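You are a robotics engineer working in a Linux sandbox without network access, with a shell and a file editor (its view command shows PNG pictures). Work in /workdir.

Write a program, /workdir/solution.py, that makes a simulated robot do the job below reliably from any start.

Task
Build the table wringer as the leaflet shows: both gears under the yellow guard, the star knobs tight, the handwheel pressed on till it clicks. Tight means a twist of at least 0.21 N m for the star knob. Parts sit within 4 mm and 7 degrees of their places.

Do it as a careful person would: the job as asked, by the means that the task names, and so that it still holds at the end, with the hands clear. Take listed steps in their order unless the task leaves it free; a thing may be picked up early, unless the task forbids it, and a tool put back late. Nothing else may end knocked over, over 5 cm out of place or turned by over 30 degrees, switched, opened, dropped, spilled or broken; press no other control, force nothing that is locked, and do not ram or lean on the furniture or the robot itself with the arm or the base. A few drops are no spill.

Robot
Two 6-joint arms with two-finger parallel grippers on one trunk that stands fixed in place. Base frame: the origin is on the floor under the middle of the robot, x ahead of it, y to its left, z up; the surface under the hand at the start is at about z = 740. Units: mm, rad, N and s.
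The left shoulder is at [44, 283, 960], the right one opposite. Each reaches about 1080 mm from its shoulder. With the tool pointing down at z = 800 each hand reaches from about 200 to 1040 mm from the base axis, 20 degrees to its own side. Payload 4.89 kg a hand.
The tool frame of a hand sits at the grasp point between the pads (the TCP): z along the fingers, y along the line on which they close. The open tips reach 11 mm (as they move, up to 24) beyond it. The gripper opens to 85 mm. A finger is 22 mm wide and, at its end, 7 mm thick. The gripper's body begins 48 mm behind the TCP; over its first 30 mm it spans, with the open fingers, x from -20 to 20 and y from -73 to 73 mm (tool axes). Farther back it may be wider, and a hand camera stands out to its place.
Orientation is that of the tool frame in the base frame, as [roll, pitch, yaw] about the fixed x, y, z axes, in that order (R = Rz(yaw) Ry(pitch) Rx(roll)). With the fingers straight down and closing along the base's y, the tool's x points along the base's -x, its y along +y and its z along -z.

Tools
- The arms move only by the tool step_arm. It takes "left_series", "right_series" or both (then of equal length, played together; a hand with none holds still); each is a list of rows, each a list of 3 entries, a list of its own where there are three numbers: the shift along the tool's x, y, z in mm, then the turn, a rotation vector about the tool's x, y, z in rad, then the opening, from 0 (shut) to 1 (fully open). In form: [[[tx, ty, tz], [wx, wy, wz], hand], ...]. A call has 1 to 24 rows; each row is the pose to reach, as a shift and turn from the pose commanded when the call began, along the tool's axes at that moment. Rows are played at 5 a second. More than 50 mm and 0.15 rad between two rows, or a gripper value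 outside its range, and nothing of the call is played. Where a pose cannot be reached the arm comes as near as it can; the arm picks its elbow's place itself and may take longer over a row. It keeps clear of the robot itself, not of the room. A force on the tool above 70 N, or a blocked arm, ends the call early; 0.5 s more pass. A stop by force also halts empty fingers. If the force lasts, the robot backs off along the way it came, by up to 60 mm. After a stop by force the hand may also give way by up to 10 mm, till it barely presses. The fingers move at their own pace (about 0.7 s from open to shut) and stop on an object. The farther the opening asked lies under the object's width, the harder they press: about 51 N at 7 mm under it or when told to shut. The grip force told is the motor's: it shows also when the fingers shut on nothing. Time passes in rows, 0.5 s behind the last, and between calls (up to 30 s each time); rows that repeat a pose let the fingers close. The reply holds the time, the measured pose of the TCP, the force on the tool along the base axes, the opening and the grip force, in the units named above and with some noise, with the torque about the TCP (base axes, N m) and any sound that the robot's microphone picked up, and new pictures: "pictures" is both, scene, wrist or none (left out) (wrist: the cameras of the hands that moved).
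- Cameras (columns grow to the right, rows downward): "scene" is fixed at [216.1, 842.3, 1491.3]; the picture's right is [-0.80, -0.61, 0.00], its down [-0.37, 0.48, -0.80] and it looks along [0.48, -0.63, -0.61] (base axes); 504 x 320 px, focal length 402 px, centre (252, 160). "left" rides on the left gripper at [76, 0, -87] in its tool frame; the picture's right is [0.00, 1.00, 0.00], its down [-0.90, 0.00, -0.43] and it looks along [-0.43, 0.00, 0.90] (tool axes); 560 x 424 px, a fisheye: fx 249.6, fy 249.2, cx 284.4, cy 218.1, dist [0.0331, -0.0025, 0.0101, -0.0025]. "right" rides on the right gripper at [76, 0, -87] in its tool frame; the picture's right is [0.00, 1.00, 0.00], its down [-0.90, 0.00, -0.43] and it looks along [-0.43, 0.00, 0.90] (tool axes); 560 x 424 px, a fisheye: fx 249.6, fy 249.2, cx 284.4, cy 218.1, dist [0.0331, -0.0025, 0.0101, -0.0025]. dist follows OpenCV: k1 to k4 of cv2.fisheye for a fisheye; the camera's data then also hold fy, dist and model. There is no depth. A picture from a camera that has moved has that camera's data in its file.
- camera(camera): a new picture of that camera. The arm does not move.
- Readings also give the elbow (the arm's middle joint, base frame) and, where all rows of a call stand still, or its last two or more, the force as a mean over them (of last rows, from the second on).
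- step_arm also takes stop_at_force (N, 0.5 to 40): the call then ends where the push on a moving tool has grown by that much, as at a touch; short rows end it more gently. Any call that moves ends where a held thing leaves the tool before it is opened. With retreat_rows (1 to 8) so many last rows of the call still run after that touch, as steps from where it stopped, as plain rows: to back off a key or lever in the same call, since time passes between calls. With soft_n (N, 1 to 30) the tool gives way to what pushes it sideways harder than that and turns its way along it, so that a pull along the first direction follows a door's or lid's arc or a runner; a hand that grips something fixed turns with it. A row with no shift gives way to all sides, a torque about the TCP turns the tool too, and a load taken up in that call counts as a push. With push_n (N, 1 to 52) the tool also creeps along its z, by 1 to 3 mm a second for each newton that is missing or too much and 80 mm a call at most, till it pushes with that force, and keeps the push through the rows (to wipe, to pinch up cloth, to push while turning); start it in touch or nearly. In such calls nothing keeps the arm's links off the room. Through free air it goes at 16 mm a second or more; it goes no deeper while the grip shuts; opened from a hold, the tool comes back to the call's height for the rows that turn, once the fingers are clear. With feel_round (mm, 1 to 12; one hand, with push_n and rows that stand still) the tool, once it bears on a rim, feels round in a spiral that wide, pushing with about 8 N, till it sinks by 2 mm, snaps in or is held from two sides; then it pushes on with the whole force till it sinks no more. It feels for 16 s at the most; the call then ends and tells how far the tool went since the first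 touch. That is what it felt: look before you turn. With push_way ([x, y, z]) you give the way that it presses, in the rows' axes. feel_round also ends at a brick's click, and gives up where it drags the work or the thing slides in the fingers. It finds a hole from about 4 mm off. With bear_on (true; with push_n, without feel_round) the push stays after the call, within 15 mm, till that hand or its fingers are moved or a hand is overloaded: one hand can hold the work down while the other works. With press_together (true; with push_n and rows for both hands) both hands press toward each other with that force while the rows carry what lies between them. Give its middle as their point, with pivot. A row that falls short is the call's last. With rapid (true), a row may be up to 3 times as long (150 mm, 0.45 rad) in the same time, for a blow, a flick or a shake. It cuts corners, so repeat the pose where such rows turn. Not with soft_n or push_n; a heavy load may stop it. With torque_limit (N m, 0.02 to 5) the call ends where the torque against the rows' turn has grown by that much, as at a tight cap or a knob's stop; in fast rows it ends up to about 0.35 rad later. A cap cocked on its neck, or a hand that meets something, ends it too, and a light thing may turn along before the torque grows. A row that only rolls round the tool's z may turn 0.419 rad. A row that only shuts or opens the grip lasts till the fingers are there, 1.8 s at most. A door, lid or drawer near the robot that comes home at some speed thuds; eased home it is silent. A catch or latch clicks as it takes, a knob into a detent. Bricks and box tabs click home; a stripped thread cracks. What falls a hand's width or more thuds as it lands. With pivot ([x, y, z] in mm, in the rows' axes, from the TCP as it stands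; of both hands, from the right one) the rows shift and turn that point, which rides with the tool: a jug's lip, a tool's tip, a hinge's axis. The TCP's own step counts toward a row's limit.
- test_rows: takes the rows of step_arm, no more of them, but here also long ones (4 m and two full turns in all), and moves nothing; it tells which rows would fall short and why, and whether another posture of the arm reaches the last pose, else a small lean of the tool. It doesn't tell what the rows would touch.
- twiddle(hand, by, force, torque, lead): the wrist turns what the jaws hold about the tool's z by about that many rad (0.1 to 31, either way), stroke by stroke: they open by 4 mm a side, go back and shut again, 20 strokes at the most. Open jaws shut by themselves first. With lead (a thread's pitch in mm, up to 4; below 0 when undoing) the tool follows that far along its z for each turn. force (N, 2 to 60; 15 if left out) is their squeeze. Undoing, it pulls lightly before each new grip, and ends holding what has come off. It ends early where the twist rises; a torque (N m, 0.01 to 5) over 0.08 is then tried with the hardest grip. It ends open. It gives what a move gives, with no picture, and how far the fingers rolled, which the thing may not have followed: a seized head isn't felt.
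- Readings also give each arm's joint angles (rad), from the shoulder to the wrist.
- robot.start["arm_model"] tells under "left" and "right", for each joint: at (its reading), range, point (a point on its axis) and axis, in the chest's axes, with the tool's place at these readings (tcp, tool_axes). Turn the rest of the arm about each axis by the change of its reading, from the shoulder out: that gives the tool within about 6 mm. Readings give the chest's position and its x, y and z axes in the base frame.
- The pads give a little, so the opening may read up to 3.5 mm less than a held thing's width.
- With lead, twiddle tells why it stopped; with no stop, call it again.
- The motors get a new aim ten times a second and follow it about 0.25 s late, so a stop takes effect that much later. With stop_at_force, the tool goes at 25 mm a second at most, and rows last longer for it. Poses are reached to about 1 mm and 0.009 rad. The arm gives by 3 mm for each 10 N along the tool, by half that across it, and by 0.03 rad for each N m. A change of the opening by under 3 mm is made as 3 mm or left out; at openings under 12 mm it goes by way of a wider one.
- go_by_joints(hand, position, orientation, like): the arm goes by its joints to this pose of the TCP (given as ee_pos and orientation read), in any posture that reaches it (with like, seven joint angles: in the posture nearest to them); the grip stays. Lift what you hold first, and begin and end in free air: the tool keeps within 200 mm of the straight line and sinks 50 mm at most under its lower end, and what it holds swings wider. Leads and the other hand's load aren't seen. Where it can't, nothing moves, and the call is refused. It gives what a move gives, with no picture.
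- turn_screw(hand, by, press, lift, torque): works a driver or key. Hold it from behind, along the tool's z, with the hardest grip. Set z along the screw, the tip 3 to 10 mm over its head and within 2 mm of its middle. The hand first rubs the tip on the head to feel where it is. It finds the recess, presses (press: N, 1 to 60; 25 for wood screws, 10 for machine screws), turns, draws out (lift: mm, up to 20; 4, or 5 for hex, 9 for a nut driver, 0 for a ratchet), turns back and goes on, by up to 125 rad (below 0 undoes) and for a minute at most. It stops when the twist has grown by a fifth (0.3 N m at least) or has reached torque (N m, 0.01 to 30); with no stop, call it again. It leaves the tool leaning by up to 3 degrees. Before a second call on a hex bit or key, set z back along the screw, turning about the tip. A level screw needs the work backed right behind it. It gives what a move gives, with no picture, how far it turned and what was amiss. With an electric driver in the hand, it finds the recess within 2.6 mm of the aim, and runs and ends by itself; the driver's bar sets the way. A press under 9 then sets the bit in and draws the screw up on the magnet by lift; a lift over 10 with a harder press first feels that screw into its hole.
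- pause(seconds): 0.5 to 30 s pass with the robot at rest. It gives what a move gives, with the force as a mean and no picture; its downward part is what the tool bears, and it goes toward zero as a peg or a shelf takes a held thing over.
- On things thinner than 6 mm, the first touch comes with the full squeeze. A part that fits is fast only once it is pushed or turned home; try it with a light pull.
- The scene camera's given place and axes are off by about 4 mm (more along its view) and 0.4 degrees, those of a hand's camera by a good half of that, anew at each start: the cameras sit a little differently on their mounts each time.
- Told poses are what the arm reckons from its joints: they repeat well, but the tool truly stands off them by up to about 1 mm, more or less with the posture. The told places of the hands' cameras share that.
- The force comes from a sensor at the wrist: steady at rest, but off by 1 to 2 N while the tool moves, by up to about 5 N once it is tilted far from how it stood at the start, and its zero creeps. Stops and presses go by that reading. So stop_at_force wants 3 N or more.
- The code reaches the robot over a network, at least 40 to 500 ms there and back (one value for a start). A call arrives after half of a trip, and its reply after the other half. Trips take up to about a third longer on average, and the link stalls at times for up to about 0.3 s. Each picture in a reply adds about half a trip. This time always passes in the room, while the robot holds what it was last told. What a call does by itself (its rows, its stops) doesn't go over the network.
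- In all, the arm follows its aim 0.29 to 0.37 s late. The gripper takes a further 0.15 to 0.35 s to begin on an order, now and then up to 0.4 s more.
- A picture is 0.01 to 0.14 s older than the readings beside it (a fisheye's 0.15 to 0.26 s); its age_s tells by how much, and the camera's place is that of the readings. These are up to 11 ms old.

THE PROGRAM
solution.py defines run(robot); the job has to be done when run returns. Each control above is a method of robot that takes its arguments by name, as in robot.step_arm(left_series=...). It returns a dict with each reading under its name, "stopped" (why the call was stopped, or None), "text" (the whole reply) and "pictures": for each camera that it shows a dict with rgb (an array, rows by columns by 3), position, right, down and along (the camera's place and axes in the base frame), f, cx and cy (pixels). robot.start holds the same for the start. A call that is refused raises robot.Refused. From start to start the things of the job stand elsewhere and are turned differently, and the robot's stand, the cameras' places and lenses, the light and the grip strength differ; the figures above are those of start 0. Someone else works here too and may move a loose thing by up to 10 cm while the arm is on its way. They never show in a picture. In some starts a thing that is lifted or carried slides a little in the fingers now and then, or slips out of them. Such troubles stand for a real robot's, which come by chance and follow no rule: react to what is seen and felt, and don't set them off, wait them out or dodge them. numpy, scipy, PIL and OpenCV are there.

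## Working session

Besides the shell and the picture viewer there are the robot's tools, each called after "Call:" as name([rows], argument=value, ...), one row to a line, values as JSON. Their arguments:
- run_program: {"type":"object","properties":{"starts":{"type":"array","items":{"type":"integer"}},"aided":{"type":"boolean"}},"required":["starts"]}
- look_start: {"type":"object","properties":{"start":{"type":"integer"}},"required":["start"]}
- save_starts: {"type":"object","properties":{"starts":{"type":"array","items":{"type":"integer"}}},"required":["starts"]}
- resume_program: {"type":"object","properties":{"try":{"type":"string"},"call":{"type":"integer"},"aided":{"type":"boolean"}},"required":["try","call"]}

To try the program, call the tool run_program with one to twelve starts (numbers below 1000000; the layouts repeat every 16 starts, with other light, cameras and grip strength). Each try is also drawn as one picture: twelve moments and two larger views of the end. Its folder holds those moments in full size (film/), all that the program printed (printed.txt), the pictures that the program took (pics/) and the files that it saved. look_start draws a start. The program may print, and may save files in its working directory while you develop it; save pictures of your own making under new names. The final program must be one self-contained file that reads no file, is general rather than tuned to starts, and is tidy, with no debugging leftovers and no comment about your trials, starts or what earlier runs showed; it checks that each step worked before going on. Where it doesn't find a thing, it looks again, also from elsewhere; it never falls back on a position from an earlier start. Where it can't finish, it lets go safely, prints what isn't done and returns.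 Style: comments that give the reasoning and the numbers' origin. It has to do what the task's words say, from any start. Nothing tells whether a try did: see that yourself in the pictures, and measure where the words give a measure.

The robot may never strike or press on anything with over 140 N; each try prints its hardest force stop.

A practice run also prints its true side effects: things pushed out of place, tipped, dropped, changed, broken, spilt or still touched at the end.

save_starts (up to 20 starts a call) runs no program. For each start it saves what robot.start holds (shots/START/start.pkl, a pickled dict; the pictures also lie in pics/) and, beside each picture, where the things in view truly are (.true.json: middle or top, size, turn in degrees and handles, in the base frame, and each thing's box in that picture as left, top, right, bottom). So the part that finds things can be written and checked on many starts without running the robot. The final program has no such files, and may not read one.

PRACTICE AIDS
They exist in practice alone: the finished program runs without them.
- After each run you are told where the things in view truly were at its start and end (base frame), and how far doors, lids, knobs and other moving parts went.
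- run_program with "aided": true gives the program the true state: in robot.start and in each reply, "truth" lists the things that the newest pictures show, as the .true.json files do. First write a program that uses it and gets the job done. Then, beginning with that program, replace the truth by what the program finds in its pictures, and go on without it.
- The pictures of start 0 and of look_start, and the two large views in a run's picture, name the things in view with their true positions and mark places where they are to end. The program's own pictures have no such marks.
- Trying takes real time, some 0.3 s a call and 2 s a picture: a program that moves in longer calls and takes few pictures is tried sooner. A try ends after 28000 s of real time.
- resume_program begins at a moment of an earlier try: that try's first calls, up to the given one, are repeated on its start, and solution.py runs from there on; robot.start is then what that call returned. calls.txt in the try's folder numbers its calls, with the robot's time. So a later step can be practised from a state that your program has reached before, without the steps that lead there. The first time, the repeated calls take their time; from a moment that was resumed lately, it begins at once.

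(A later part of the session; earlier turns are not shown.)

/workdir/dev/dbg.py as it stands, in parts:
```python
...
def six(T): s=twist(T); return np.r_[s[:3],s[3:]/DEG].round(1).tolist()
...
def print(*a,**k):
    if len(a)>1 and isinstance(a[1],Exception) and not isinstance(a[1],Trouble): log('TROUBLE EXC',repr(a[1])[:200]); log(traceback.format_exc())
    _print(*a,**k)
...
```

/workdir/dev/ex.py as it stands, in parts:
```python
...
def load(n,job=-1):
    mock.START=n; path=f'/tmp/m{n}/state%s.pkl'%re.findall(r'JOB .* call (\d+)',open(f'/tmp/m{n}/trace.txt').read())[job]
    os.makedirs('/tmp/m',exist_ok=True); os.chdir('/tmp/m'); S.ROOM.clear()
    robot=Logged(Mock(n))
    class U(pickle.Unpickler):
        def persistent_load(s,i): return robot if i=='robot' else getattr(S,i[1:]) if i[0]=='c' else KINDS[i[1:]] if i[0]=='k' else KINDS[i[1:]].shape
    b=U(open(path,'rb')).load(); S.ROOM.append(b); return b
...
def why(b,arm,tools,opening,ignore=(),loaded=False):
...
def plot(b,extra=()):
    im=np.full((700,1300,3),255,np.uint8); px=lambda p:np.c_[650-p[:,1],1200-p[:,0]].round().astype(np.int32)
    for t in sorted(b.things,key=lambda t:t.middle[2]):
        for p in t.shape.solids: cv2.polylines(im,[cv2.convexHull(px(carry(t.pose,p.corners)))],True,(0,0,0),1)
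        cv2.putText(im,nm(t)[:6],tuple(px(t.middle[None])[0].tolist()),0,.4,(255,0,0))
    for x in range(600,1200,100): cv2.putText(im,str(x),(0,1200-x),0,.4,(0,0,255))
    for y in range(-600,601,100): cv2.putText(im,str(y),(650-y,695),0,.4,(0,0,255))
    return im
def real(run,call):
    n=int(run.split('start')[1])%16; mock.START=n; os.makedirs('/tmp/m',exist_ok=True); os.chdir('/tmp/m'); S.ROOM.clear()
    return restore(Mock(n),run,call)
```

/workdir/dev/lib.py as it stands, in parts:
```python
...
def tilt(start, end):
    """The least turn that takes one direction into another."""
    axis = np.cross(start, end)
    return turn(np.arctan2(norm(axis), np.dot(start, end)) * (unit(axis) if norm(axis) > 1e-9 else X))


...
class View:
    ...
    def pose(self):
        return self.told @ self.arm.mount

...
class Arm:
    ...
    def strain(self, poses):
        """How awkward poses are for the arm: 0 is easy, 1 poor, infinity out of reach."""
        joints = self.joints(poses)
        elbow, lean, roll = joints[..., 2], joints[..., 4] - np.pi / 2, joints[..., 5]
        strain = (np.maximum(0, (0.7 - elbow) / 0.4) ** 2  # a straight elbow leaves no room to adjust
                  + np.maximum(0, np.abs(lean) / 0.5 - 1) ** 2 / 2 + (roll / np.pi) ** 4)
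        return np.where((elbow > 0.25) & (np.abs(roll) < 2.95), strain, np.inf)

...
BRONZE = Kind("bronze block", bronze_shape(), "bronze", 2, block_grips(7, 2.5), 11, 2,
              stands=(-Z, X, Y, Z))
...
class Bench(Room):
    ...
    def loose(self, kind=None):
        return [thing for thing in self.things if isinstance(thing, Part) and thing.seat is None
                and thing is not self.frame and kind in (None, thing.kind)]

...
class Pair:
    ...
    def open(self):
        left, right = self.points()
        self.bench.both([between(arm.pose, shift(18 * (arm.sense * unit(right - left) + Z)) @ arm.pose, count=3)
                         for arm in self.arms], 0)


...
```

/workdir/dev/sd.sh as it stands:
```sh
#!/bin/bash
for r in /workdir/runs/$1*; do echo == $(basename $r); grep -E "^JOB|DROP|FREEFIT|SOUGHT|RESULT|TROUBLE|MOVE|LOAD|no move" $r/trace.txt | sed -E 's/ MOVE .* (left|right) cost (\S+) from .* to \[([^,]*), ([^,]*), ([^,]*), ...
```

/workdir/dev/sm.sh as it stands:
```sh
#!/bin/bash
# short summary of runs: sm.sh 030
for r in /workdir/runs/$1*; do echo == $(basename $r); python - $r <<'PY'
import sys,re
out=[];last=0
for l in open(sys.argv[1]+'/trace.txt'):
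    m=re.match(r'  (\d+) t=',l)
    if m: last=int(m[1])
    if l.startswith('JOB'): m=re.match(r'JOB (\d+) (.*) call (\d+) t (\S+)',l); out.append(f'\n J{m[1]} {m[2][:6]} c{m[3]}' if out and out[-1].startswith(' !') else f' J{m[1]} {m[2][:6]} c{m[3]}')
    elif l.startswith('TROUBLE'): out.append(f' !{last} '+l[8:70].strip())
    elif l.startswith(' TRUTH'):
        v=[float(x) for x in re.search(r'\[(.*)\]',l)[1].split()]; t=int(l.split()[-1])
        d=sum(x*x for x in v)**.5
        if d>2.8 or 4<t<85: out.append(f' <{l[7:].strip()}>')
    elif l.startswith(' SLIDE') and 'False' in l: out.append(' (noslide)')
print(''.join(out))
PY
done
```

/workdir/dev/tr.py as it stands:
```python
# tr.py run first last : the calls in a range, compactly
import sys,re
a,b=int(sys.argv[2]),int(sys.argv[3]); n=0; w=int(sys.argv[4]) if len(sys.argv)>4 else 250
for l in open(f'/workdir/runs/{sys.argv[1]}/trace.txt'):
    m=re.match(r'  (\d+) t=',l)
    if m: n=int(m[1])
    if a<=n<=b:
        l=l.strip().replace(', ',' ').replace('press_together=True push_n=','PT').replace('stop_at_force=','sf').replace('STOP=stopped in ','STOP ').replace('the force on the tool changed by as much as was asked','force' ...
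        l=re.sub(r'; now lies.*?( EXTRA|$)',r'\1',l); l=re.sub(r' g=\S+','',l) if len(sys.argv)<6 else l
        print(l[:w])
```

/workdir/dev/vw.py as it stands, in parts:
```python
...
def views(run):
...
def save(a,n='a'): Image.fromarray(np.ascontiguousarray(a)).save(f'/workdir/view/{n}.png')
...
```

```bash
cd /workdir/dev; ./sm.sh 035; ./sd.sh 035_start63 | head -40; python tr.py 035_start63 40 75 220
```

```text
== 035_start58
 J0 findin c0 J1 placin c45 J2 bronze c57 J3 bronze c72 J4 drip p c89 J5 cream  c107 J6 blue r c125 J7 black  c139 J8 black  c156 J9 spring c170 !178 the fingers missed the spring
 J10 spring c209 J11 guard c223 J12 top ba c252 J13 star k c268 J14 star k c336 J15 far fe c397 J16 near f c436 J17 handwh c474 J18 pressi c488
== 035_start59
 J0 findin c0 J1 placin c43 J2 bronze c55 J3 bronze c70 J4 drip p c85 J5 cream  c102 (noslide) J6 blue r c132 J7 black  c146 J8 black  c161 J9 spring c176 J10 spring c191 J11 guard c205 J12 top ba c232 J13 star k c247 J14 star k c314 J15 far fe c370 J16 near f c409 J17 handwh c447 J18 pressi c461
== 035_start60
 J0 findin c0 J1 placin c46 J2 bronze c70 J3 bronze c90 J4 drip p c105 J5 cream  c123 J6 blue r c137 J7 black  c155 J8 black  c171 J9 spring c186 J10 spring c201 J11 guard c217 J12 top ba c233 J13 star k c248 J14 star k c313 J15 far fe c372 J16 near f c410 J17 handwh c448 J18 pressi c462
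== 035_start61
 J0 findin c0 J1 placin c41 J2 bronze c52 J3 bronze c68 J4 drip p c95 J5 cream  c114 (noslide) !133 the cream roller does not sit in the hand as it should
 J6 blue r c234 J7 black  c249 J8 black  c265 J9 spring c279 !287 the fingers missed the spring
 J10 spring c322 J11 guard c343 J12 top ba c358 J13 star k c373 J14 star k c430 J15 far fe c492 J16 near f c530 J17 handwh c568 J18 pressi c582
== 035_start62
 J0 findin c0 J1 placin c44 J2 bronze c56 J3 bronze c72 !80 the bronze block slipped out of the hand !106 the fingers missed the bronze block
 J4 drip p c140 J5 cream  c158 J6 blue r c179 J7 black  c196 J8 black  c210 J9 spring c225 J10 spring c245 J11 guard c259 J12 top ba c287 J13 star k c303 J14 star k c364 J15 far fe c449 J16 near f c488 J17 handwh c526 J18 pressi c541
== 035_start63
 J0 findin c0 J1 placin c41 J2 bronze c41 J3 bronze c57 !64 the bronze block slipped out of the hand !83 no grip brings a bronze block to its place !101 no grip brings a bronze block to its place !119 no grip brings a bronze block to its place !137 no grip brings a bronze block to its place !155 no grip brings a bronze block to its place
== 035_start63
JOB 0 finding the parts call 0 t 0 cpu 0
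JOB 1 placing the frame call 41 t 85.7 cpu 25
JOB 2 bronze block call 41 t 85.7 cpu 30
 mv left 4.5 ->849.0,112.7,842.0 20 20
JOB 3 bronze block call 57 t 135.8 cpu 32
 mv left 8.7 ->687.7,200.8,740.0 42 42
TROUBLE the bronze block slipped out of the hand
 FREEFIT 26 guesses [79, 81, 84] 0.80 at [953. 9. 752.] up [-1. -0. -0.] 6s
 SOUGHT mid [952.9 8.7 752. ] up [-1. -0. -0.] tilt 90 | err [-0.1 0.7 -0. ] tilt 90
TROUBLE no grip brings a bronze block to its place
 FREEFIT 25 guesses [97, 99, 102] 0.81 at [953. 9. 752.] up [-1. 0. -0.] 5s
 SOUGHT mid [953. 8.6 752. ] up [-1. 0. -0.] tilt 90 | err [-0. 0.6 0. ] tilt 90
TROUBLE no grip brings a bronze block to its place
 FREEFIT 25 guesses [115, 117, 120] 0.78 at [953. 9. 752.] up [-1. 0. -0.] 5s
 SOUGHT mid [953. 8.5 752. ] up [-1. 0. -0.] tilt 90 | err [-0. 0.5 -0. ] tilt 90
TROUBLE no grip brings a bronze block to its place
 FREEFIT 25 guesses [133, 135, 138] 0.78 at [953. 9. 752.] up [-1. 0. -0.] 6s
 SOUGHT mid [952.9 8.6 752. ] up [-1. 0. -0.] tilt 90 | err [-0.1 0.6 0. ] tilt 90
TROUBLE no grip brings a bronze block to its place
 FREEFIT 25 guesses [151, 153, 156] 0.76 at [953. 9. 752.] up [-1. -0. 0.] 5s
 SOUGHT mid [953.4 8.8 752. ] up [-1. -0. 0.] tilt 90 | err [ 0.4 0.8 -0. ] tilt 90
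TROUBLE no grip brings a bronze block to its place
40 t=85.7 travel<views_from l10 p=[970.8 164.1 904.3] f=[1.1 0.4 -1.3] o=85.2
FOUND guard [1007.7 184.8 740.0 -0.0 0.0 158.5] views 16
FOUND spring [767.1 239.7 740.0 0.0 -0.0 29.7] views 16
FOUND spring [886.0 199.3 740.0 0.0 -0.0 -0.5] views 16
FOUND bronze block [671.1 187.3 740.0 -0.0 0.0 115.9] views 16
FOUND bronze block [992.0 1.0 740.0 0.0 -0.0 99.0] views 16
FOUND black block [653.9 -297.8 740.0 0.0 -0.0 90.2] views 16
FOUND black block [663.5 -190.6 740.0 0.0 -0.0 68.4] views 16
FOUND star knob [670.2 360.7 740.0 -0.0 -0.0 -19.5] views 16
FOUND star knob [775.4 427.4 740.0 -0.0 0.0 49.9] views 16
FOUND drip pan [862.6 337.9 740.0 -0.0 -0.0 175.3] views 16
JOB 1 placing the frame call 41 t 85.7 cpu 25
STATION [847.4 -2.3 740.0 0.0 0.0 -90.8] -> [847.4 -2.3 740.0 0.0 0.0 -90.8] clear []
JOB 2 bronze block call 41 t 85.7 cpu 30
MOVE bronze block left cost 4.5 from [671.1 187.3 740.0 -0.0 0.0 115.9] to [849.0 112.7 842.0 0.0 0.0 -90.8] leans 20 20 skew 0
42 t=108.1 travel<grasp l20 p=[833.4 198.6 911.4] f=[0.8 0.0 0.3] o=35.1
43 t=111.3 travel<grasp l12 p=[698.3 201.1 829.5] f=[-0.7 0.0 0.6] o=35.1
FIT grasp bronze block [44] 0.89 d=[0.1 0.3 -0.0 0.0 -0.0 0.1]
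45 t=112.7 grasp<grasp l2 p=[686.6 193.9 793.0] f=[-0.6 0.1 0.9] o=35.1
46 t=114.5 grasp<grasp l2 sf10 p=[678.1 190.9 768.5] f=[-0.1 0.3 0.5] o=35.1
47 t=116.7 grip<grasp l1 p=[678.1 191.0 768.6] f=[0.0 0.3 0.9] o=24.3
48 t=118.1 take<fetch l3 p=[677.9 191.3 809.2] f=[-0.7 0.0 -1.0] o=24.3
49 t=123.1 travel<bring_over l20 p=[785.7 140.3 933.5] f=[0.0 0.4 -1.2] o=24.3
50 t=125.9 travel<bring_over l10 p=[840.8 112.8 953.0] f=[0.9 0.6 -0.7] o=24.3
FIT sight_load bronze block [51] 0.78 d=[-0.5 0.3 -0.2 0.5 0.0 -0.0]
FIT measure frame [51] 0.76 d=[-0.2 -0.3 -0.3 0.0 0.0 -0.1]
52 t=127.5 slide_in<enter l1 p=[840.8 112.9 952.6] f=[1.6 0.3 -1.1] o=24.3
53 t=128.5 slide_in<enter l1 p=[839.7 112.7 946.3] f=[1.5 0.3 -0.9] o=24.3
54 t=132.4 slide_in<enter l8 sf10 p=[840.3 112.6 869.1] f=[-2.3 0.2 0.2] o=24.3
SLIDE bronze block True [0.0 -0.1 -1.5 0.4 -0.0 -0.2]
55 t=134.2 grip<let_go l1 p=[840.3 112.7 868.6] f=[1.5 0.4 0.2] o=36.3
56 t=135.8 let_go<insert l4 p=[819.1 113.2 929.7] f=[1.6 0.5 -1.2] o=36.3
SITS bronze block True
TRUTH bronze bearing block [ 0.95 -0.84  0.26] tilt 0
JOB 3 bronze block call 57 t 135.8 cpu 32
MOVE bronze block left cost 8.7 from [992.0 1.0 740.0 0.0 -0.0 99.0] to [687.7 200.8 740.0 -0.0 0.0 150.0] leans 42 42 skew 13
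58 t=142.8 travel<grasp l12 p=[968.6 57.6 816.4] f=[1.2 1.4 -0.3] o=53.1
FIT grasp bronze block [59] 0.81 d=[1.3 -0.7 -0.0 -0.0 -0.0 -0.1]
60 t=144.2 grasp<grasp l2 p=[979.3 35.1 786.0] f=[2.0 1.0 0.4] o=53.1
61 t=146.0 grasp<grasp l2 sf10 p=[985.5 18.8 766.6] f=[1.6 0.7 0.1] o=53.1
62 t=148.2 grip<grasp l1 p=[985.5 19.0 766.5] f=[1.8 0.8 0.1] o=36.0
63 t=149.8 take<shuffle l2 p=[985.7 19.0 806.5] f=[1.5 1.3 -0.2] o=27.3 STOP row 2 (left hand): the held thing left the tool; is now the measured one
64 t=151.5 take<shuffle seconds=1
TROUBLE the bronze block slipped out of the hand
65 t=152.9 grip<let_go l1 p=[985.7 19.0 806.5] f=[1.7 1.3 -0.4] o=39.3
66 t=154.5 let_go<free_hands l4 p=[968.9 59.8 854.5] f=[1.6 1.2 -0.2] o=39.3
67 t=159.0 travel<park l18 p=[520.7 499.8 1040.4] f=[0.9 -0.3 0.3] o=39.3
68 t=162.3 travel<views_from l8 p=[829.7 481.9 1029.9] f=[0.4 0.5 -0.3] o=85.2
70 t=165.2 travel<views_from l9 p=[789.1 169.8 1031.0] f=[0.1 0.4 0.0] o=85.2
72 t=169.3 travel<park l11 p=[520.8 499.1 1038.4] f=[0.4 0.1 0.3] o=85.2
73 t=172.7 travel<views_from r8 p=[829.2 -480.3 1029.8] f=[-0.1 -0.2 -0.3] o=85.2
75 t=176.4 travel<views_from r9 p=[790.9 -169.5 1029.1] f=[0.5 -0.1 0.2] o=85.2
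```

```bash
cd /workdir/dev; cat ex.py; cat mm.sh; wc -l mock.py; cat mock.py
```

```text
# helpers to look into the mock's last checkpoint of a layout
import mock,sys,os,glob
from mock import *
import re
def load(n,job=-1):
    mock.START=n; path=f'/tmp/m{n}/state%s.pkl'%re.findall(r'JOB .* call (\d+)',open(f'/tmp/m{n}/trace.txt').read())[job]
    os.makedirs('/tmp/m',exist_ok=True); os.chdir('/tmp/m'); S.ROOM.clear()
    robot=Logged(Mock(n))
    class U(pickle.Unpickler):
        def persistent_load(s,i): return robot if i=='robot' else getattr(S,i[1:]) if i[0]=='c' else KINDS[i[1:]] if i[0]=='k' else KINDS[i[1:]].shape
    b=U(open(path,'rb')).load(); S.ROOM.append(b); return b
def nm(t): return getattr(getattr(t,'kind',None),'name','stand')
def why(b,arm,tools,opening,ignore=(),loaded=False):
    J=arm.joints(np.reshape(tools,(-1,4,4)))
    if np.isnan(J).any(): return 'unreachable'
    B=arm.balls(J,opening,loaded); H=hand_balls(round(opening)); out=[]
    for t in b.things+['table']:
        if t in ignore or t is arm.load: continue
        g=(B[...,2]-B[...,3]-TABLE+2) if t=='table' else t.gaps(B); g=g+3*(B[...,3]<6.5); i=np.unravel_index(g.argmin(),g.shape)
        out.append((float(round(g.min(),1)),t if t=='table' else nm(t),H[i[1]].round().tolist() if i[1]<len(H) else f'link{i[1]-len(H)}'))
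    return sorted(out)[:2],'elbow %.2f'%J[:,2].min()
def plot(b,extra=()):
    im=np.full((700,1300,3),255,np.uint8); px=lambda p:np.c_[650-p[:,1],1200-p[:,0]].round().astype(np.int32)
    for t in sorted(b.things,key=lambda t:t.middle[2]):
        for p in t.shape.solids: cv2.polylines(im,[cv2.convexHull(px(carry(t.pose,p.corners)))],True,(0,0,0),1)
        cv2.putText(im,nm(t)[:6],tuple(px(t.middle[None])[0].tolist()),0,.4,(255,0,0))
    for x in range(600,1200,100): cv2.putText(im,str(x),(0,1200-x),0,.4,(0,0,255))
    for y in range(-600,601,100): cv2.putText(im,str(y),(650-y,695),0,.4,(0,0,255))
    return im
def real(run,call):
    n=int(run.split('start')[1])%16; mock.START=n; os.makedirs('/tmp/m',exist_ok=True); os.chdir('/tmp/m'); S.ROOM.clear()
    return restore(Mock(n),run,call)
#!/bin/bash
cd /workdir/dev; A=(); B=(); i=0; for n in "$@"; do if (( i++ % 2 )); then B+=($n); else A+=($n); fi; done
(OMP_NUM_THREADS=1 python mock.py ${A[@]} > /tmp/ma.txt 2>&1 &  OMP_NUM_THREADS=1 python mock.py ${B[@]} > /tmp/mb.txt 2>&1; wait); cat /tmp/ma.txt /tmp/mb.txt | grep -v -e Done -e 'jobs done 19' -e RuntimeW -e 'if m: T' | sed 's/, 740.0, -\?0.0, -\?0.0//g'
64 mock.py
# kinematic stand-in for the robot with perfect sight: tests the planning only
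import sys,pickle,os; sys.path.insert(0,'/workdir')
import solution as S, numpy as np
from solution import *
from scipy.spatial.transform import Rotation
from lay import things
WH={}
class Mock:
    Refused=ZeroDivisionError
    def __init__(s,start): s.start=pickle.load(open(f'/workdir/shots/{start}/start.pkl','rb')); s.start['truth']=[]; s.t=0
    def step_arm(s,**k):
        o=dict(stopped=None,text='')
        for a in S.ROOM[0].arms:
            rows=k.get(a.side+'_series'); P=a.pose
            if rows:
                assert len(rows)<=24; last=a.pose; n=len(rows)
                for r in rows:
                    P=a.pose@untwist(np.r_[r[0],r[1]]); d=twist(inv(last)@P); last=P
                    m=3 if k.get("rapid") else 1; assert norm(d[:3])<=50*m and norm(d[3:])<=.15*m,d
                    if np.isnan(a.joints(P)).any(): log('UNREACHABLE',a.side,six(P))
                    elif 'press_together' in k or sys._getframe(3).f_code.co_name=='both':
                        g=S.ROOM[0].gaps(a,a.joints(P)[None],a.asked,S.ROOM[0].loose(BOARD)+[S.ROOM[0].frame]*(not S.ROOM[0].done>2),alone=True)[0]
                        if g<4: log('GAP',a.side,round(g,1),six(P))
            op=a.asked
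            fr=sys._getframe(1)
            while fr:
                if fr.f_code.co_name in('grasp','_grasp') and 'grip' in fr.f_locals: a.width=fr.f_locals['grip'].width
                if fr.f_code.co_name=='drag_frame' and 'holds' in fr.f_locals: a.width=13
                if fr.f_code.co_name=='touch' and k.get('stop_at_force'): o['stopped']='touch'
                if fr.f_code.co_name=='press_wheel' and k.get('push_n',0)>25: o['heard']='snap'
                fr=fr.f_back
            if a.asked==0 and S.ROOM[0].done>2: a.width=0
            if op<getattr(a,"width",0): op=a.width
            o.update({a.side+'_ee_pos':P[:3,3].round(1).tolist(),a.side+'_orientation':Rotation.from_matrix(P[:3,:3]).as_euler('xyz').tolist(),a.side+'_contact_force':[0,0,0],a.side+'_moment':[0,0,0],a.side+'_opening':op,a.side+'_gripper_force':50})
        s.t+=.2*n+1; o['t']=round(s.t,1)
        return o
class V: call=0
Arm.look=lambda a:V()
S.fit=lambda shape,pose,*a,**k:(pose,.8)
Bench.sight_load=lambda *a:None; Bench.seek=lambda s,p,v:setattr(p,'hints',[])
Pair.pressing=lambda s:True
def tighten(s,arm,axis):
    for a in np.linspace(0,STROKE,7):
        if np.isnan(arm.joints(about(axis,turn(-a*Z))@arm.pose)).any(): log('UNREACHABLE stroke')
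Builder.tighten=tighten; Builder.gauge_pan=lambda *a:None
def survey(s):
    s.things=[from_truth(t) for t in things(START) if t['name'] in NAMES]; s.frame=[t for t in s.things if t.kind is FRAME][0]
    s.things.append(Part(WHEEL,pickle.load(open('/workdir/dev/wheels.pkl','rb'))[START]))
    s.rest=stand(ROLLER_REST,s.loose(BLUE)+s.loose(CREAM)); s.things+=[s.rest,stand(BOARD_REST,s.loose(BOARD)),stand(WHEEL_REST,s.loose(WHEEL))]
    p=np.vstack([t.balls[:,:2] for t in s.things]); s.area=p.min(0),np.minimum(p.max(0),[1060,np.inf])
Builder.survey=survey
def attempt(s,job):
    try: job(); return True
    except Trouble as t: print('   TROUBLE',t); return False
Builder.attempt=attempt
if __name__=='__main__':
    import time
    for START in map(int,sys.argv[1:]):
        os.makedirs(f'/tmp/m{START}',exist_ok=True); os.chdir(f'/tmp/m{START}'); S.ROOM.clear(); S.TR[0]=None; t0=time.time(); S.run(Mock(START))
        L=open('trace.txt').read().splitlines(); import re
        print(START,*[l for l in L if 'STATION' in l],f'{time.time()-t0:.0f}s t={S.ROOM[0].robot.t}')
        print('    ',' '.join(f"{m[1].replace('star ','').replace('feed ','')[:4]}:{m[2][0]}{m[3]}/{m[4]}"+(f"d{float(m[0].split('to [')[1].split(',')[2])-776:.0f}" if 'bronze' in m[1] else '') for m in (re.search(r'MOVE (.*) (left|right) cost (\S+) .* leans \d+ (\d+).*',l) for l in L) if m))
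        for l in [l for l in L if l.startswith(('UNREACH','GAP'))][:4]: print('    ',l)
        sys.stdout.flush()
```

```bash
cd /workdir/dev; cat > t.py <<'E'
from ex import *
import time
b=real('035_start63',57)
p=b.loose(BRONZE)[0]
lie=tilt([1,0,0],-Z)  # x down
P=lie.copy(); 
# from log: up [-1,0,0] means pose[2,:3]=(-1,0,0)
import pickle
L=pickle.load(open('/workdir/runs/035_start63/views.pkl','rb'))
for n,Q in L[-5]['things']:
    if n=='bronze block' and Q[2,2]<.5: p.pose=Q
print(six(p.pose),p.middle, p.pose.round(2))
from collections import Counter
for arm in b.arms:
  for g in BRONZE.holds:
    if g.skew: continue
    for c in BRONZE.copies:
        T=p.pose@c@g.pose
        if T[2,2]<-.3 and arm.strain(T)<np.inf:
            print(arm.side,'w',g.width,'cost',round(g.cost,1),'lean',round(np.degrees(np.arccos(-T[2,2]))),T[:3,2].round(2),round(float(arm.strain(T)),1),why(b,arm,T,g.opening,[p]))
from PIL import Image; Image.fromarray(plot(b)).save('/workdir/view/a.png')
E
python t.py 2>&1 | head -60
```

```text
[942.9, 8.5, 752.0, -0.4, 90.0, 0.4] [952.89   8.6  752.  ] [[ -0.    -0.01   1.   942.89]
 [  0.     1.     0.01   8.5 ]
 [ -1.     0.    -0.   752.  ]
 [  0.     0.     0.     1.  ]]
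left w 35.4 cost 2.9 lean 60 [ 0.87  0.01 -0.5 ] 0.8 ([(-46.0, 'blue roller', 'link15'), (-34.2, 'cream roller', 'link12')], 'elbow 0.88')
left w 35.4 cost 2.9 lean 60 [ 0.87  0.01 -0.5 ] 0.0 ([(-46.0, 'blue roller', 'link15'), (-34.2, 'cream roller', 'link12')], 'elbow 0.88')
left w 35.4 cost 2.9 lean 45 [ 0.71  0.01 -0.71] 0.7 ([(0.1, 'frame', [6.0, -55.0, -52.0, 8.0]), (6.5, 'table', [-5.0, 29.0, 16.0, 6.0])], 'elbow 0.87')
left w 35.4 cost 2.9 lean 45 [ 0.71  0.01 -0.71] 0.0 ([(0.1, 'frame', [-6.0, 55.0, -52.0, 8.0]), (6.5, 'table', [5.0, -29.0, 16.0, 6.0])], 'elbow 0.87')
left w 35.4 cost 2.9 lean 30 [ 0.5   0.   -0.87] 0.7 ([(-2.2, 'frame', [-6.0, -58.0, -64.0, 8.0]), (7.3, 'table', [-5.0, 29.0, 16.0, 6.0])], 'elbow 0.69')
left w 35.4 cost 2.9 lean 30 [ 0.5   0.   -0.87] 0.0 ([(-2.2, 'frame', [6.0, 58.0, -64.0, 8.0]), (7.3, 'table', [5.0, -29.0, 16.0, 6.0])], 'elbow 0.69')
left w 35.4 cost 2.9 lean 30 [ 0.5   0.   -0.87] 0.0 ([(-2.2, 'frame', [6.0, 58.0, -64.0, 8.0]), (7.3, 'table', [5.0, -29.0, 16.0, 6.0])], 'elbow 0.69')
left w 35.4 cost 2.9 lean 30 [ 0.5   0.   -0.87] 0.7 ([(-2.2, 'frame', [-6.0, -58.0, -64.0, 8.0]), (7.3, 'table', [-5.0, 29.0, 16.0, 6.0])], 'elbow 0.69')
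left w 35.4 cost 2.9 lean 45 [ 0.71  0.01 -0.71] 0.0 ([(0.1, 'frame', [-6.0, 55.0, -52.0, 8.0]), (6.5, 'table', [5.0, -29.0, 16.0, 6.0])], 'elbow 0.87')
left w 35.4 cost 2.9 lean 45 [ 0.71  0.01 -0.71] 0.7 ([(0.1, 'frame', [6.0, -55.0, -52.0, 8.0]), (6.5, 'table', [-5.0, 29.0, 16.0, 6.0])], 'elbow 0.87')
left w 35.4 cost 2.9 lean 60 [ 0.87  0.01 -0.5 ] 0.0 ([(-46.0, 'blue roller', 'link15'), (-34.2, 'cream roller', 'link12')], 'elbow 0.88')
left w 35.4 cost 2.9 lean 60 [ 0.87  0.01 -0.5 ] 0.8 ([(-46.0, 'blue roller', 'link15'), (-34.2, 'cream roller', 'link12')], 'elbow 0.88')
left w 35.4 cost 3.5 lean 60 [ 0.87  0.01 -0.5 ] 0.8 ([(-46.0, 'blue roller', 'link15'), (-31.6, 'cream roller', 'link12')], 'elbow 0.90')
left w 35.4 cost 3.5 lean 60 [ 0.87  0.01 -0.5 ] 0.0 ([(-46.0, 'blue roller', 'link15'), (-31.6, 'cream roller', 'link12')], 'elbow 0.90')
left w 35.4 cost 3.5 lean 45 [ 0.71  0.01 -0.71] 0.7 ([(0.3, 'frame', [6.0, -55.0, -52.0, 8.0]), (10.0, 'table', [-5.0, 29.0, 16.0, 6.0])], 'elbow 0.89')
left w 35.4 cost 3.5 lean 45 [ 0.71  0.01 -0.71] 0.0 ([(0.3, 'frame', [-6.0, 55.0, -52.0, 8.0]), (10.0, 'table', [5.0, -29.0, 16.0, 6.0])], 'elbow 0.89')
left w 35.4 cost 3.5 lean 30 [ 0.5   0.   -0.87] 0.7 ([(0.0, 'frame', [-6.0, -55.0, -52.0, 8.0]), (11.6, 'table', [-5.0, 29.0, 16.0, 6.0])], 'elbow 0.71')
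left w 35.4 cost 3.5 lean 30 [ 0.5   0.   -0.87] 0.0 ([(0.0, 'frame', [6.0, 55.0, -52.0, 8.0]), (11.6, 'table', [5.0, -29.0, 16.0, 6.0])], 'elbow 0.71')
left w 35.4 cost 3.5 lean 30 [ 0.5   0.   -0.87] 0.0 ([(0.0, 'frame', [6.0, 55.0, -52.0, 8.0]), (11.6, 'table', [5.0, -29.0, 16.0, 6.0])], 'elbow 0.71')
left w 35.4 cost 3.5 lean 30 [ 0.5   0.   -0.87] 0.7 ([(0.0, 'frame', [-6.0, -55.0, -52.0, 8.0]), (11.6, 'table', [-5.0, 29.0, 16.0, 6.0])], 'elbow 0.71')
left w 35.4 cost 3.5 lean 45 [ 0.71  0.01 -0.71] 0.0 ([(0.3, 'frame', [-6.0, 55.0, -52.0, 8.0]), (10.0, 'table', [5.0, -29.0, 16.0, 6.0])], 'elbow 0.89')
left w 35.4 cost 3.5 lean 45 [ 0.71  0.01 -0.71] 0.7 ([(0.3, 'frame', [6.0, -55.0, -52.0, 8.0]), (10.0, 'table', [-5.0, 29.0, 16.0, 6.0])], 'elbow 0.89')
left w 35.4 cost 3.5 lean 60 [ 0.87  0.01 -0.5 ] 0.0 ([(-46.0, 'blue roller', 'link15'), (-31.6, 'cream roller', 'link12')], 'elbow 0.90')
left w 35.4 cost 3.5 lean 60 [ 0.87  0.01 -0.5 ] 0.8 ([(-46.0, 'blue roller', 'link15'), (-31.6, 'cream roller', 'link12')], 'elbow 0.90')
left w 35.4 cost 4.1 lean 60 [ 0.87  0.01 -0.5 ] 0.8 ([(-46.0, 'blue roller', 'link15'), (-28.6, 'cream roller', 'link12')], 'elbow 0.93')
left w 35.4 cost 4.1 lean 60 [ 0.87  0.01 -0.5 ] 0.0 ([(-46.0, 'blue roller', 'link15'), (-28.6, 'cream roller', 'link12')], 'elbow 0.93')
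left w 35.4 cost 4.1 lean 45 [ 0.71  0.01 -0.71] 0.7 ([(1.7, 'frame', [6.0, -55.0, -52.0, 8.0]), (13.6, 'table', [-5.0, 29.0, 16.0, 6.0])], 'elbow 0.91')
left w 35.4 cost 4.1 lean 45 [ 0.71  0.01 -0.71] 0.0 ([(1.7, 'frame', [-6.0, 55.0, -52.0, 8.0]), (13.6, 'table', [5.0, -29.0, 16.0, 6.0])], 'elbow 0.91')
left w 35.4 cost 4.1 lean 30 [ 0.5   0.   -0.87] 0.7 ([(0.2, 'frame', [-6.0, -55.0, -52.0, 8.0]), (15.9, 'table', [-5.0, 29.0, 16.0, 6.0])], 'elbow 0.73')
left w 35.4 cost 4.1 lean 30 [ 0.5   0.   -0.87] 0.0 ([(0.2, 'frame', [6.0, 55.0, -52.0, 8.0]), (15.9, 'table', [5.0, -29.0, 16.0, 6.0])], 'elbow 0.73')
left w 35.4 cost 4.1 lean 30 [ 0.5   0.   -0.87] 0.0 ([(0.2, 'frame', [6.0, 55.0, -52.0, 8.0]), (15.9, 'table', [5.0, -29.0, 16.0, 6.0])], 'elbow 0.73')
left w 35.4 cost 4.1 lean 30 [ 0.5   0.   -0.87] 0.7 ([(0.2, 'frame', [-6.0, -55.0, -52.0, 8.0]), (15.9, 'table', [-5.0, 29.0, 16.0, 6.0])], 'elbow 0.73')
left w 35.4 cost 4.1 lean 45 [ 0.71  0.01 -0.71] 0.0 ([(1.7, 'frame', [-6.0, 55.0, -52.0, 8.0]), (13.6, 'table', [5.0, -29.0, 16.0, 6.0])], 'elbow 0.91')
left w 35.4 cost 4.1 lean 45 [ 0.71  0.01 -0.71] 0.7 ([(1.7, 'frame', [6.0, -55.0, -52.0, 8.0]), (13.6, 'table', [-5.0, 29.0, 16.0, 6.0])], 'elbow 0.91')
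left w 35.4 cost 4.1 lean 60 [ 0.87  0.01 -0.5 ] 0.0 ([(-46.0, 'blue roller', 'link15'), (-28.6, 'cream roller', 'link12')], 'elbow 0.93')
left w 35.4 cost 4.1 lean 60 [ 0.87  0.01 -0.5 ] 0.8 ([(-46.0, 'blue roller', 'link15'), (-28.6, 'cream roller', 'link12')], 'elbow 0.93')
right w 35.4 cost 2.9 lean 60 [ 0.87  0.01 -0.5 ] 0.8 ([(-46.0, 'blue roller', 'link15'), (-34.1, 'cream roller', 'link12')], 'elbow 0.84')
right w 35.4 cost 2.9 lean 60 [ 0.87  0.01 -0.5 ] 0.0 ([(-46.0, 'blue roller', 'link15'), (-34.1, 'cream roller', 'link12')], 'elbow 0.84')
right w 35.4 cost 2.9 lean 45 [ 0.71  0.01 -0.71] 0.7 ([(0.1, 'frame', [6.0, -55.0, -52.0, 8.0]), (1.8, 'handwheel', 'link10')], 'elbow 0.82')
right w 35.4 cost 2.9 lean 45 [ 0.71  0.01 -0.71] 0.0 ([(0.1, 'frame', [-6.0, 55.0, -52.0, 8.0]), (1.8, 'handwheel', 'link10')], 'elbow 0.82')
right w 35.4 cost 2.9 lean 30 [ 0.5   0.   -0.87] 0.7 ([(-2.2, 'frame', [-6.0, -58.0, -64.0, 8.0]), (7.3, 'table', [-5.0, 29.0, 16.0, 6.0])], 'elbow 0.64')
right w 35.4 cost 2.9 lean 30 [ 0.5   0.   -0.87] 0.0 ([(-2.2, 'frame', [6.0, 58.0, -64.0, 8.0]), (7.3, 'table', [5.0, -29.0, 16.0, 6.0])], 'elbow 0.64')
right w 35.4 cost 2.9 lean 30 [ 0.5   0.   -0.87] 0.0 ([(-2.2, 'frame', [6.0, 58.0, -64.0, 8.0]), (7.3, 'table', [5.0, -29.0, 16.0, 6.0])], 'elbow 0.64')
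right w 35.4 cost 2.9 lean 30 [ 0.5   0.   -0.87] 0.7 ([(-2.2, 'frame', [-6.0, -58.0, -64.0, 8.0]), (7.3, 'table', [-5.0, 29.0, 16.0, 6.0])], 'elbow 0.64')
right w 35.4 cost 2.9 lean 45 [ 0.71  0.01 -0.71] 0.0 ([(0.1, 'frame', [-6.0, 55.0, -52.0, 8.0]), (1.8, 'handwheel', 'link10')], 'elbow 0.82')
right w 35.4 cost 2.9 lean 45 [ 0.71  0.01 -0.71] 0.7 ([(0.1, 'frame', [6.0, -55.0, -52.0, 8.0]), (1.8, 'handwheel', 'link10')], 'elbow 0.82')
right w 35.4 cost 2.9 lean 60 [ 0.87  0.01 -0.5 ] 0.0 ([(-46.0, 'blue roller', 'link15'), (-34.1, 'cream roller', 'link12')], 'elbow 0.84')
right w 35.4 cost 2.9 lean 60 [ 0.87  0.01 -0.5 ] 0.8 ([(-46.0, 'blue roller', 'link15'), (-34.1, 'cream roller', 'link12')], 'elbow 0.84')
right w 35.4 cost 3.5 lean 60 [ 0.87  0.01 -0.5 ] 0.8 ([(-46.0, 'blue roller', 'link15'), (-31.6, 'cream roller', 'link12')], 'elbow 0.86')
right w 35.4 cost 3.5 lean 60 [ 0.87  0.01 -0.5 ] 0.0 ([(-46.0, 'blue roller', 'link15'), (-31.6, 'cream roller', 'link12')], 'elbow 0.86')
right w 35.4 cost 3.5 lean 45 [ 0.71  0.01 -0.71] 0.7 ([(0.3, 'frame', [6.0, -55.0, -52.0, 8.0]), (3.7, 'handwheel', 'link10')], 'elbow 0.84')
right w 35.4 cost 3.5 lean 45 [ 0.71  0.01 -0.71] 0.0 ([(0.3, 'frame', [-6.0, 55.0, -52.0, 8.0]), (3.7, 'handwheel', 'link10')], 'elbow 0.84')
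right w 35.4 cost 3.5 lean 30 [ 0.5   0.   -0.87] 0.7 ([(0.0, 'frame', [-6.0, -55.0, -52.0, 8.0]), (11.6, 'table', [-5.0, 29.0, 16.0, 6.0])], 'elbow 0.66')
right w 35.4 cost 3.5 lean 30 [ 0.5   0.   -0.87] 0.0 ([(0.0, 'frame', [6.0, 55.0, -52.0, 8.0]), (11.6, 'table', [5.0, -29.0, 16.0, 6.0])], 'elbow 0.66')
right w 35.4 cost 3.5 lean 30 [ 0.5   0.   -0.87] 0.0 ([(0.0, 'frame', [6.0, 55.0, -52.0, 8.0]), (11.6, 'table', [5.0, -29.0, 16.0, 6.0])], 'elbow 0.66')
right w 35.4 cost 3.5 lean 30 [ 0.5   0.   -0.87] 0.7 ([(0.0, 'frame', [-6.0, -55.0, -52.0, 8.0]), (11.6, 'table', [-5.0, 29.0, 16.0, 6.0])], 'elbow 0.66')
```

```bash
cd /workdir/dev; python tr.py 035_start58 170 180 200 g; echo; python tr.py 035_start61 279 289 200 g; echo; python tr.py 035_start62 72 82 200 g;  python tr.py 035_start62 98 108 200 g; ./sd.sh 035_start58 | grep -A8 "JOB 9"; ./sd.sh 035_start61 | grep -A8 "JOB 9"
```

```text
171 t=424.8 travel<park r13 p=[519.5 -500.4 1037.8] f=[-0.1 0.3 0.2] o=36.0 g=0.0
MOVE spring left cost 1.6 from [735.9 238.6 740.0 0.0 0.0 28.8] to [829.0 117.5 869.1 0.0 0.0 30.2] leans 10 10 skew 0
172 t=427.8 travel<grasp l10 p=[722.0 238.5 834.2] f=[-0.2 1.0 0.0] o=27.9 g=0.0
FIT grasp spring [173] 0.71 d=[0.3 0.3 0.0 -0.0 -0.0 -0.1]
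174 t=429.6 grasp<grasp l2 p=[728.3 240.2 795.5] f=[0.2 0.6 0.2] o=27.9 g=0.0
175 t=431.5 grasp<grasp l2 sf10 p=[733.0 238.6 770.2] f=[-0.4 0.9 -0.1] o=27.9 g=0.0
176 t=433.0 grip<grasp l1 p=[733.1 238.6 770.0] f=[-0.3 0.6 0.2] o=8.1 g=0.1
177 t=434.5 grip<grasp l1 p=[733.1 238.5 770.0] f=[-0.2 0.5 0.1] o=27.9 g=0.0
178 t=436.2 grasp<grasp l4 p=[721.2 239.0 834.5] f=[-0.1 0.8 -0.4] o=27.9 g=0.0
TROUBLE the fingers missed the spring
179 t=439.1 travel<park l10 p=[519.3 499.5 1039.6] f=[0.1 0.4 0.0] o=27.9 g=0.1
180 t=441.9 travel<views_from l8 p=[829.9 481.0 1027.5] f=[-0.3 0.4 0.1] o=85.2 g=0.1

280 t=808.1 travel<park r13 p=[520.6 -500.1 1038.4] f=[-0.2 0.7 -0.3] o=35.9 g=0.1
MOVE spring left cost 1.6 from [687.2 230.5 740.0 0.0 0.0 -1.1] to [823.9 115.9 869.0 -0.0 0.0 -1.5] leans 10 10 skew 0
281 t=812.0 travel<grasp l10 p=[672.5 231.6 835.0] f=[-0.5 0.3 -2.2] o=27.5 g=0.0
FIT grasp spring [282] 0.83 d=[-0.4 0.9 0.0 0.0 -0.0 0.2]
283 t=814.2 grasp<grasp l3 p=[679.2 231.2 794.4] f=[-0.9 0.1 -2.1] o=27.5 g=0.0
284 t=816.1 grasp<grasp l2 sf10 p=[683.1 231.2 770.2] f=[-0.4 -0.2 -1.8] o=27.5 g=0.1
285 t=817.7 grip<grasp l1 p=[683.0 231.2 770.1] f=[-0.5 -0.1 -1.9] o=9.2 g=0.0
286 t=819.5 grip<grasp l1 p=[683.0 231.2 770.1] f=[-0.7 -0.1 -1.6] o=28.3 g=0.0
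287 t=821.3 grasp<grasp l4 p=[672.3 231.6 834.3] f=[0.0 0.5 -2.1] o=28.3 g=0.1
TROUBLE the fingers missed the spring
288 t=824.3 travel<park l10 p=[520.0 499.8 1040.0] f=[0.2 -0.2 -2.2] o=28.3 g=0.0
289 t=827.1 travel<views_from l8 p=[829.8 480.4 1028.3] f=[-0.6 -0.2 -1.8] o=85.3 g=0.0

73 t=176.6 travel<grasp l20 p=[811.3 171.0 970.3] f=[0.3 -0.5 -0.8] o=36.3 g=0.1
74 t=178.2 travel<grasp l4 p=[811.1 177.4 832.5] f=[0.2 -0.5 -0.1] o=36.3 g=0.0
FIT grasp bronze block [75] 0.97 d=[-0.7 -0.7 -0.0 0.0 0.0 0.6]
76 t=179.6 grasp<grasp l2 p=[808.9 172.8 792.8] f=[-0.1 -0.3 -0.2] o=36.3 g=0.1
77 t=181.4 grasp<grasp l2 sf10 p=[805.8 169.0 768.3] f=[0.1 -0.5 0.1] o=36.3 g=0.0
78 t=183.6 grip<grasp l1 p=[805.8 169.0 768.5] f=[0.1 -0.5 0.1] o=24.4 g=44.8
79 t=185.0 take<fetch l3 p=[805.9 168.9 808.7] f=[0.4 -0.4 -0.6] o=13.7 g=0.1 STOP row 3 (left hand): the held thing left the tool; is now the measured one
80 t=186.8 take<fetch seconds=1
TROUBLE the bronze block slipped out of the hand
81 t=188.2 grip<let_go l1 p=[805.9 168.8 808.7] f=[0.4 -0.6 -0.8] o=28.5 g=0.0
82 t=189.7 let_go<free_hands l4 p=[812.0 178.9 873.0] f=[0.0 -0.4 -0.8] o=28.9 g=0.0
98 t=225.0 travel<views_from l13 p=[783.1 202.7 898.2] f=[0.8 -0.2 -0.4] o=84.7 g=0.1
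FREEFIT bronze block 26 guesses [95 97 99] 0.85 at [807. 165. 750.] up [0. 0. 1.] 5s
SOUGHT bronze block mid [806.9 164.6 750. ] up [0. 0. 1.] tilt 0 | err [-1.1 -0.4 -0. ] tilt 0
MOVE bronze block left cost 4.2 from [806.9 164.6 740.0 0.0 -0.0 -31.1] to [840.2 89.8 842.0 -0.0 0.0 90.7] leans 10 10 skew 0
100 t=234.7 travel<grasp l10 p=[815.2 177.5 832.2] f=[0.2 -0.4 -0.1] o=35.1 g=0.2
FIT grasp bronze block [101] 0.96 d=[0.7 -0.0 -0.0 -0.0 -0.0 0.5]
102 t=236.2 grasp<grasp l2 p=[810.6 171.3 793.5] f=[0.2 -0.2 -0.6] o=35.1 g=0.1
103 t=238.0 grasp<grasp l2 sf10 p=[809.9 167.9 768.3] f=[0.4 -0.4 -0.6] o=35.1 g=0.0
104 t=239.4 grip<grasp l1 p=[810.0 167.7 768.2] f=[0.3 -0.5 -0.5] o=16.3 g=0.0
105 t=240.7 grip<grasp l1 p=[810.0 167.7 768.2] f=[0.3 -0.2 -0.6] o=35.1 g=0.0
106 t=242.3 grasp<grasp l4 p=[814.9 177.3 832.6] f=[0.2 -0.5 -1.3] o=35.1 g=0.0
TROUBLE the fingers missed the bronze block
107 t=247.1 travel<park l20 p=[519.4 500.2 1038.7] f=[-0.1 -0.1 0.0] o=35.1 g=0.1
108 t=249.7 travel<views_from l8 p=[829.7 479.3 1029.4] f=[-0.1 0.3 -0.3] o=85.1 g=0.1
JOB 9 spring call 170 t 416.8 cpu 59
 mv left 1.6 ->829.0,117.5,869.1 10 10
TROUBLE the fingers missed the spring
 FREEFIT 6 guesses [191, 193, 195] 0.90 at [803. 198. 750.] up [-0. -0. 1.] 3s
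 SOUGHT mid [802.9 198.3 749.8] up [-0. -0. 1.] tilt 0 | err [-1.1 -0.7 -0.2] tilt 0
 mv left 1.6 ->828.5,116.2,869.1 10 10
JOB 10 spring call 209 t 504.2 cpu 75
 mv left 2.1 ->828.4,-113.9,868.9 20 20
JOB 11 guard call 223 t 530.8 cpu 79
JOB 9 spring call 279 t 799.2 cpu 174
 mv left 1.6 ->823.9,115.9,869.0 10 10
TROUBLE the fingers missed the spring
 FREEFIT 9 guesses [300, 302, 306] 0.86 at [731. 311. 750.] up [ 0. -0. -1.] 2s
 SOUGHT mid [730.6 310.5 749.8] up [ 0. -0. -1.] tilt 180 | err [ 0.6 0.5 -0.2] tilt 0
 mv left 1.6 ->824.1,115.7,888.6 10 10
JOB 10 spring call 322 t 904.1 cpu 190
 mv right 1.6 ->819.8,-114.0,868.7 0 0
JOB 11 guard call 343 t 951.0 cpu 194
```

```bash
cd /workdir/dev; python tr.py 035_start61 114 140 200; ./sd.sh 035_start61 | grep -A22 "JOB 5"
```

```text
115 t=276.0 travel<grasp l3 p=[716.6 -4.9 840.9] f=[-0.5 -0.5 -0.1] o=47.2
FIT grasp cream roller [116] 0.84 d=[0.3 0.1 0.1 0.0 0.0 0.0]
117 t=278.2 grasp<grasp l2 p=[706.2 -5.6 803.5] f=[-0.3 0.3 0.3] o=47.2
118 t=281.0 grasp<grasp l2 sf10 p=[699.7 -5.2 780.2] f=[-0.5 -0.3 0.1] o=47.2
119 t=283.2 grip<grasp l1 p=[699.8 -5.2 780.2] f=[-0.4 0.1 0.7] o=35.7
120 t=284.6 take<fetch l2 p=[699.4 -4.9 819.9] f=[-0.2 -0.3 -5.4] o=35.7
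121 t=287.7 travel<bring_over l10 p=[820.3 -0.6 955.4] f=[-0.4 0.0 -5.6] o=35.7
FIT sight_load cream roller [122] 0.86 d=[0.8 0.1 0.6 -0.0 0.3 -0.3]
FIT measure frame [122] 0.81 d=[-0.2 -0.6 -0.1 -0.0 -0.0 -0.2]
123 t=290.2 slide_in<enter l1 p=[819.4 1.4 954.7] f=[-0.7 0.2 -5.1] o=35.7
124 t=291.4 slide_in<enter l1 p=[820.1 2.2 947.7] f=[-1.2 0.1 -5.2] o=35.7
125 t=294.5 slide_in<enter l13 sf10 p=[820.0 2.1 905.2] f=[-0.4 -0.1 -5.2] o=35.7 STOP row 6 (left hand): force
126 t=302.5 push<slide_in l2 push_n=10 feel_round=4 p=[820.1 3.7 877.5] f=[-0.3 -1.7 -2.5] o=35.7 STOP row 2 (left hand): it sank and bears again or is held from two sides; is now the measured one EXT
127 t=304.2 slide_in<enter l6 sf10 p=[820.5 4.3 870.1] f=[-1.8 0.4 -6.1] o=35.7 STOP row 2 (left hand): force
128 t=312.2 push<slide_in l2 push_n=10 feel_round=4 p=[819.7 2.9 854.6] f=[-0.1 -0.1 -0.8] o=35.7 STOP row 2 (left hand): it sank and bears again or is held from two sides; is now the measured one EXT
129 t=313.7 slide_in<enter l4 sf10 p=[819.7 2.9 854.6] f=[0.0 -0.6 -2.3] o=35.7 STOP row 2 (left hand): force
130 t=331.3 push<slide_in l2 push_n=10 feel_round=4 p=[819.9 1.2 854.2] f=[1.4 7.4 1.3] o=35.9 EXTRA={'the left tool went since the first touch': [-0.1 -1.7 -0.5]}
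131 t=334.4 slide_in<enter l11 p=[818.7 -1.5 952.1] f=[-1.0 -0.3 -5.5] o=35.9
SLIDE cream roller False [1.5 50.5 122.8 2.1 6.3 -3.4]
132 t=335.6 enter<insert l1 p=[818.7 -1.6 952.1] f=[-1.1 -0.3 -5.3] o=35.9
133 t=337.0 travel<bring_over l1 p=[820.0 1.4 955.1] f=[-0.4 0.2 -5.7] o=35.9
FIT sight_load cream roller [134] 0.16 d=[0.9 -0.3 0.4 -0.0 1.4 0.2]
TROUBLE the cream roller does not sit in the hand as it should
135 t=341.7 travel<put_away l10 p=[699.9 -1.8 818.8] f=[-1.2 -1.0 -5.2] o=35.9
136 t=343.1 lower<put_away l2 p=[700.6 -3.2 793.1] f=[-0.6 -0.1 0.2] o=35.9
137 t=344.6 lower<put_away l4 sf5 p=[700.9 -3.0 789.9] f=[-0.7 -0.9 -5.1] o=35.9 STOP row 3 (left hand): force
138 t=346.1 grip<let_go l1 p=[700.2 -3.5 790.6] f=[-0.5 -0.4 0.4] o=48.1
139 t=347.9 let_go<free_hands l4 p=[717.2 -1.4 853.1] f=[-0.6 -0.8 -0.5] o=48.1
140 t=352.2 travel<park l16 p=[520.6 500.2 1040.4] f=[-0.8 -0.3 -0.9] o=48.1
JOB 5 cream roller call 114 t 272.8 cpu 42
 mv left 0.1 ->822.1,0.5,804.6 15 7
TROUBLE the cream roller does not sit in the hand as it should
 FREEFIT 42 guesses [151, 154, 157] 0.49 at [696. -4. 764.] up [-0.01 0.03 -1. ] 11s
 FREEFIT 46 guesses [159, 161, 164] 0.54 at [696. -4. 765.] up [-0. 0.52 -0.85] 12s
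 FREEFIT 41 guesses [167, 170, 173] 0.06 at [824. 6. 758.] up [-0. 0.38 -0.92] 10s
 FREEFIT 44 guesses [194, 196, 199] 0.52 at [696. -4. 765.] up [-0.01 -0.25 -0.97] 11s
 FREEFIT 51 guesses [201, 203, 205] 0.51 at [696. -4. 766.] up [-0. -0.16 -0.99] 14s
 FREEFIT 47 guesses [208, 210, 212] 0.54 at [696. -4. 765.] up [-0. -0.7 -0.72] 12s
 FREEFIT 45 guesses [215, 218] 0.24 at [1172. -26. 825.] up [-0.54 0.26 0.8 ] 7s
 SOUGHT mid [696.3 -3.7 765.5] up [-0. -0.7 -0.72] tilt 136 | err [ 0.3 0.3 -0.5] tilt 90
 mv right 0.1 ->822.1,0.7,804.9 1 22
JOB 6 blue roller call 234 t 704.8 cpu 171
 mv right 0.2 ->820.6,0.4,841.0 0 7
JOB 7 black block call 249 t 737.6 cpu 172
 mv right 1.2 ->823.0,115.4,853.9 20 20
JOB 8 black block call 265 t 771.8 cpu 173
 mv right 1.1 ->817.8,-115.0,854.0 10 10
JOB 9 spring call 279 t 799.2 cpu 174
 mv left 1.6 ->823.9,115.9,869.0 10 10
TROUBLE the fingers missed the spring
 FREEFIT 9 guesses [300, 302, 306] 0.86 at [731. 311. 750.] up [ 0. -0. -1.] 2s
 SOUGHT mid [730.6 310.5 749.8] up [ 0. -0. -1.] tilt 180 | err [ 0.6 0.5 -0.2] tilt 0
```

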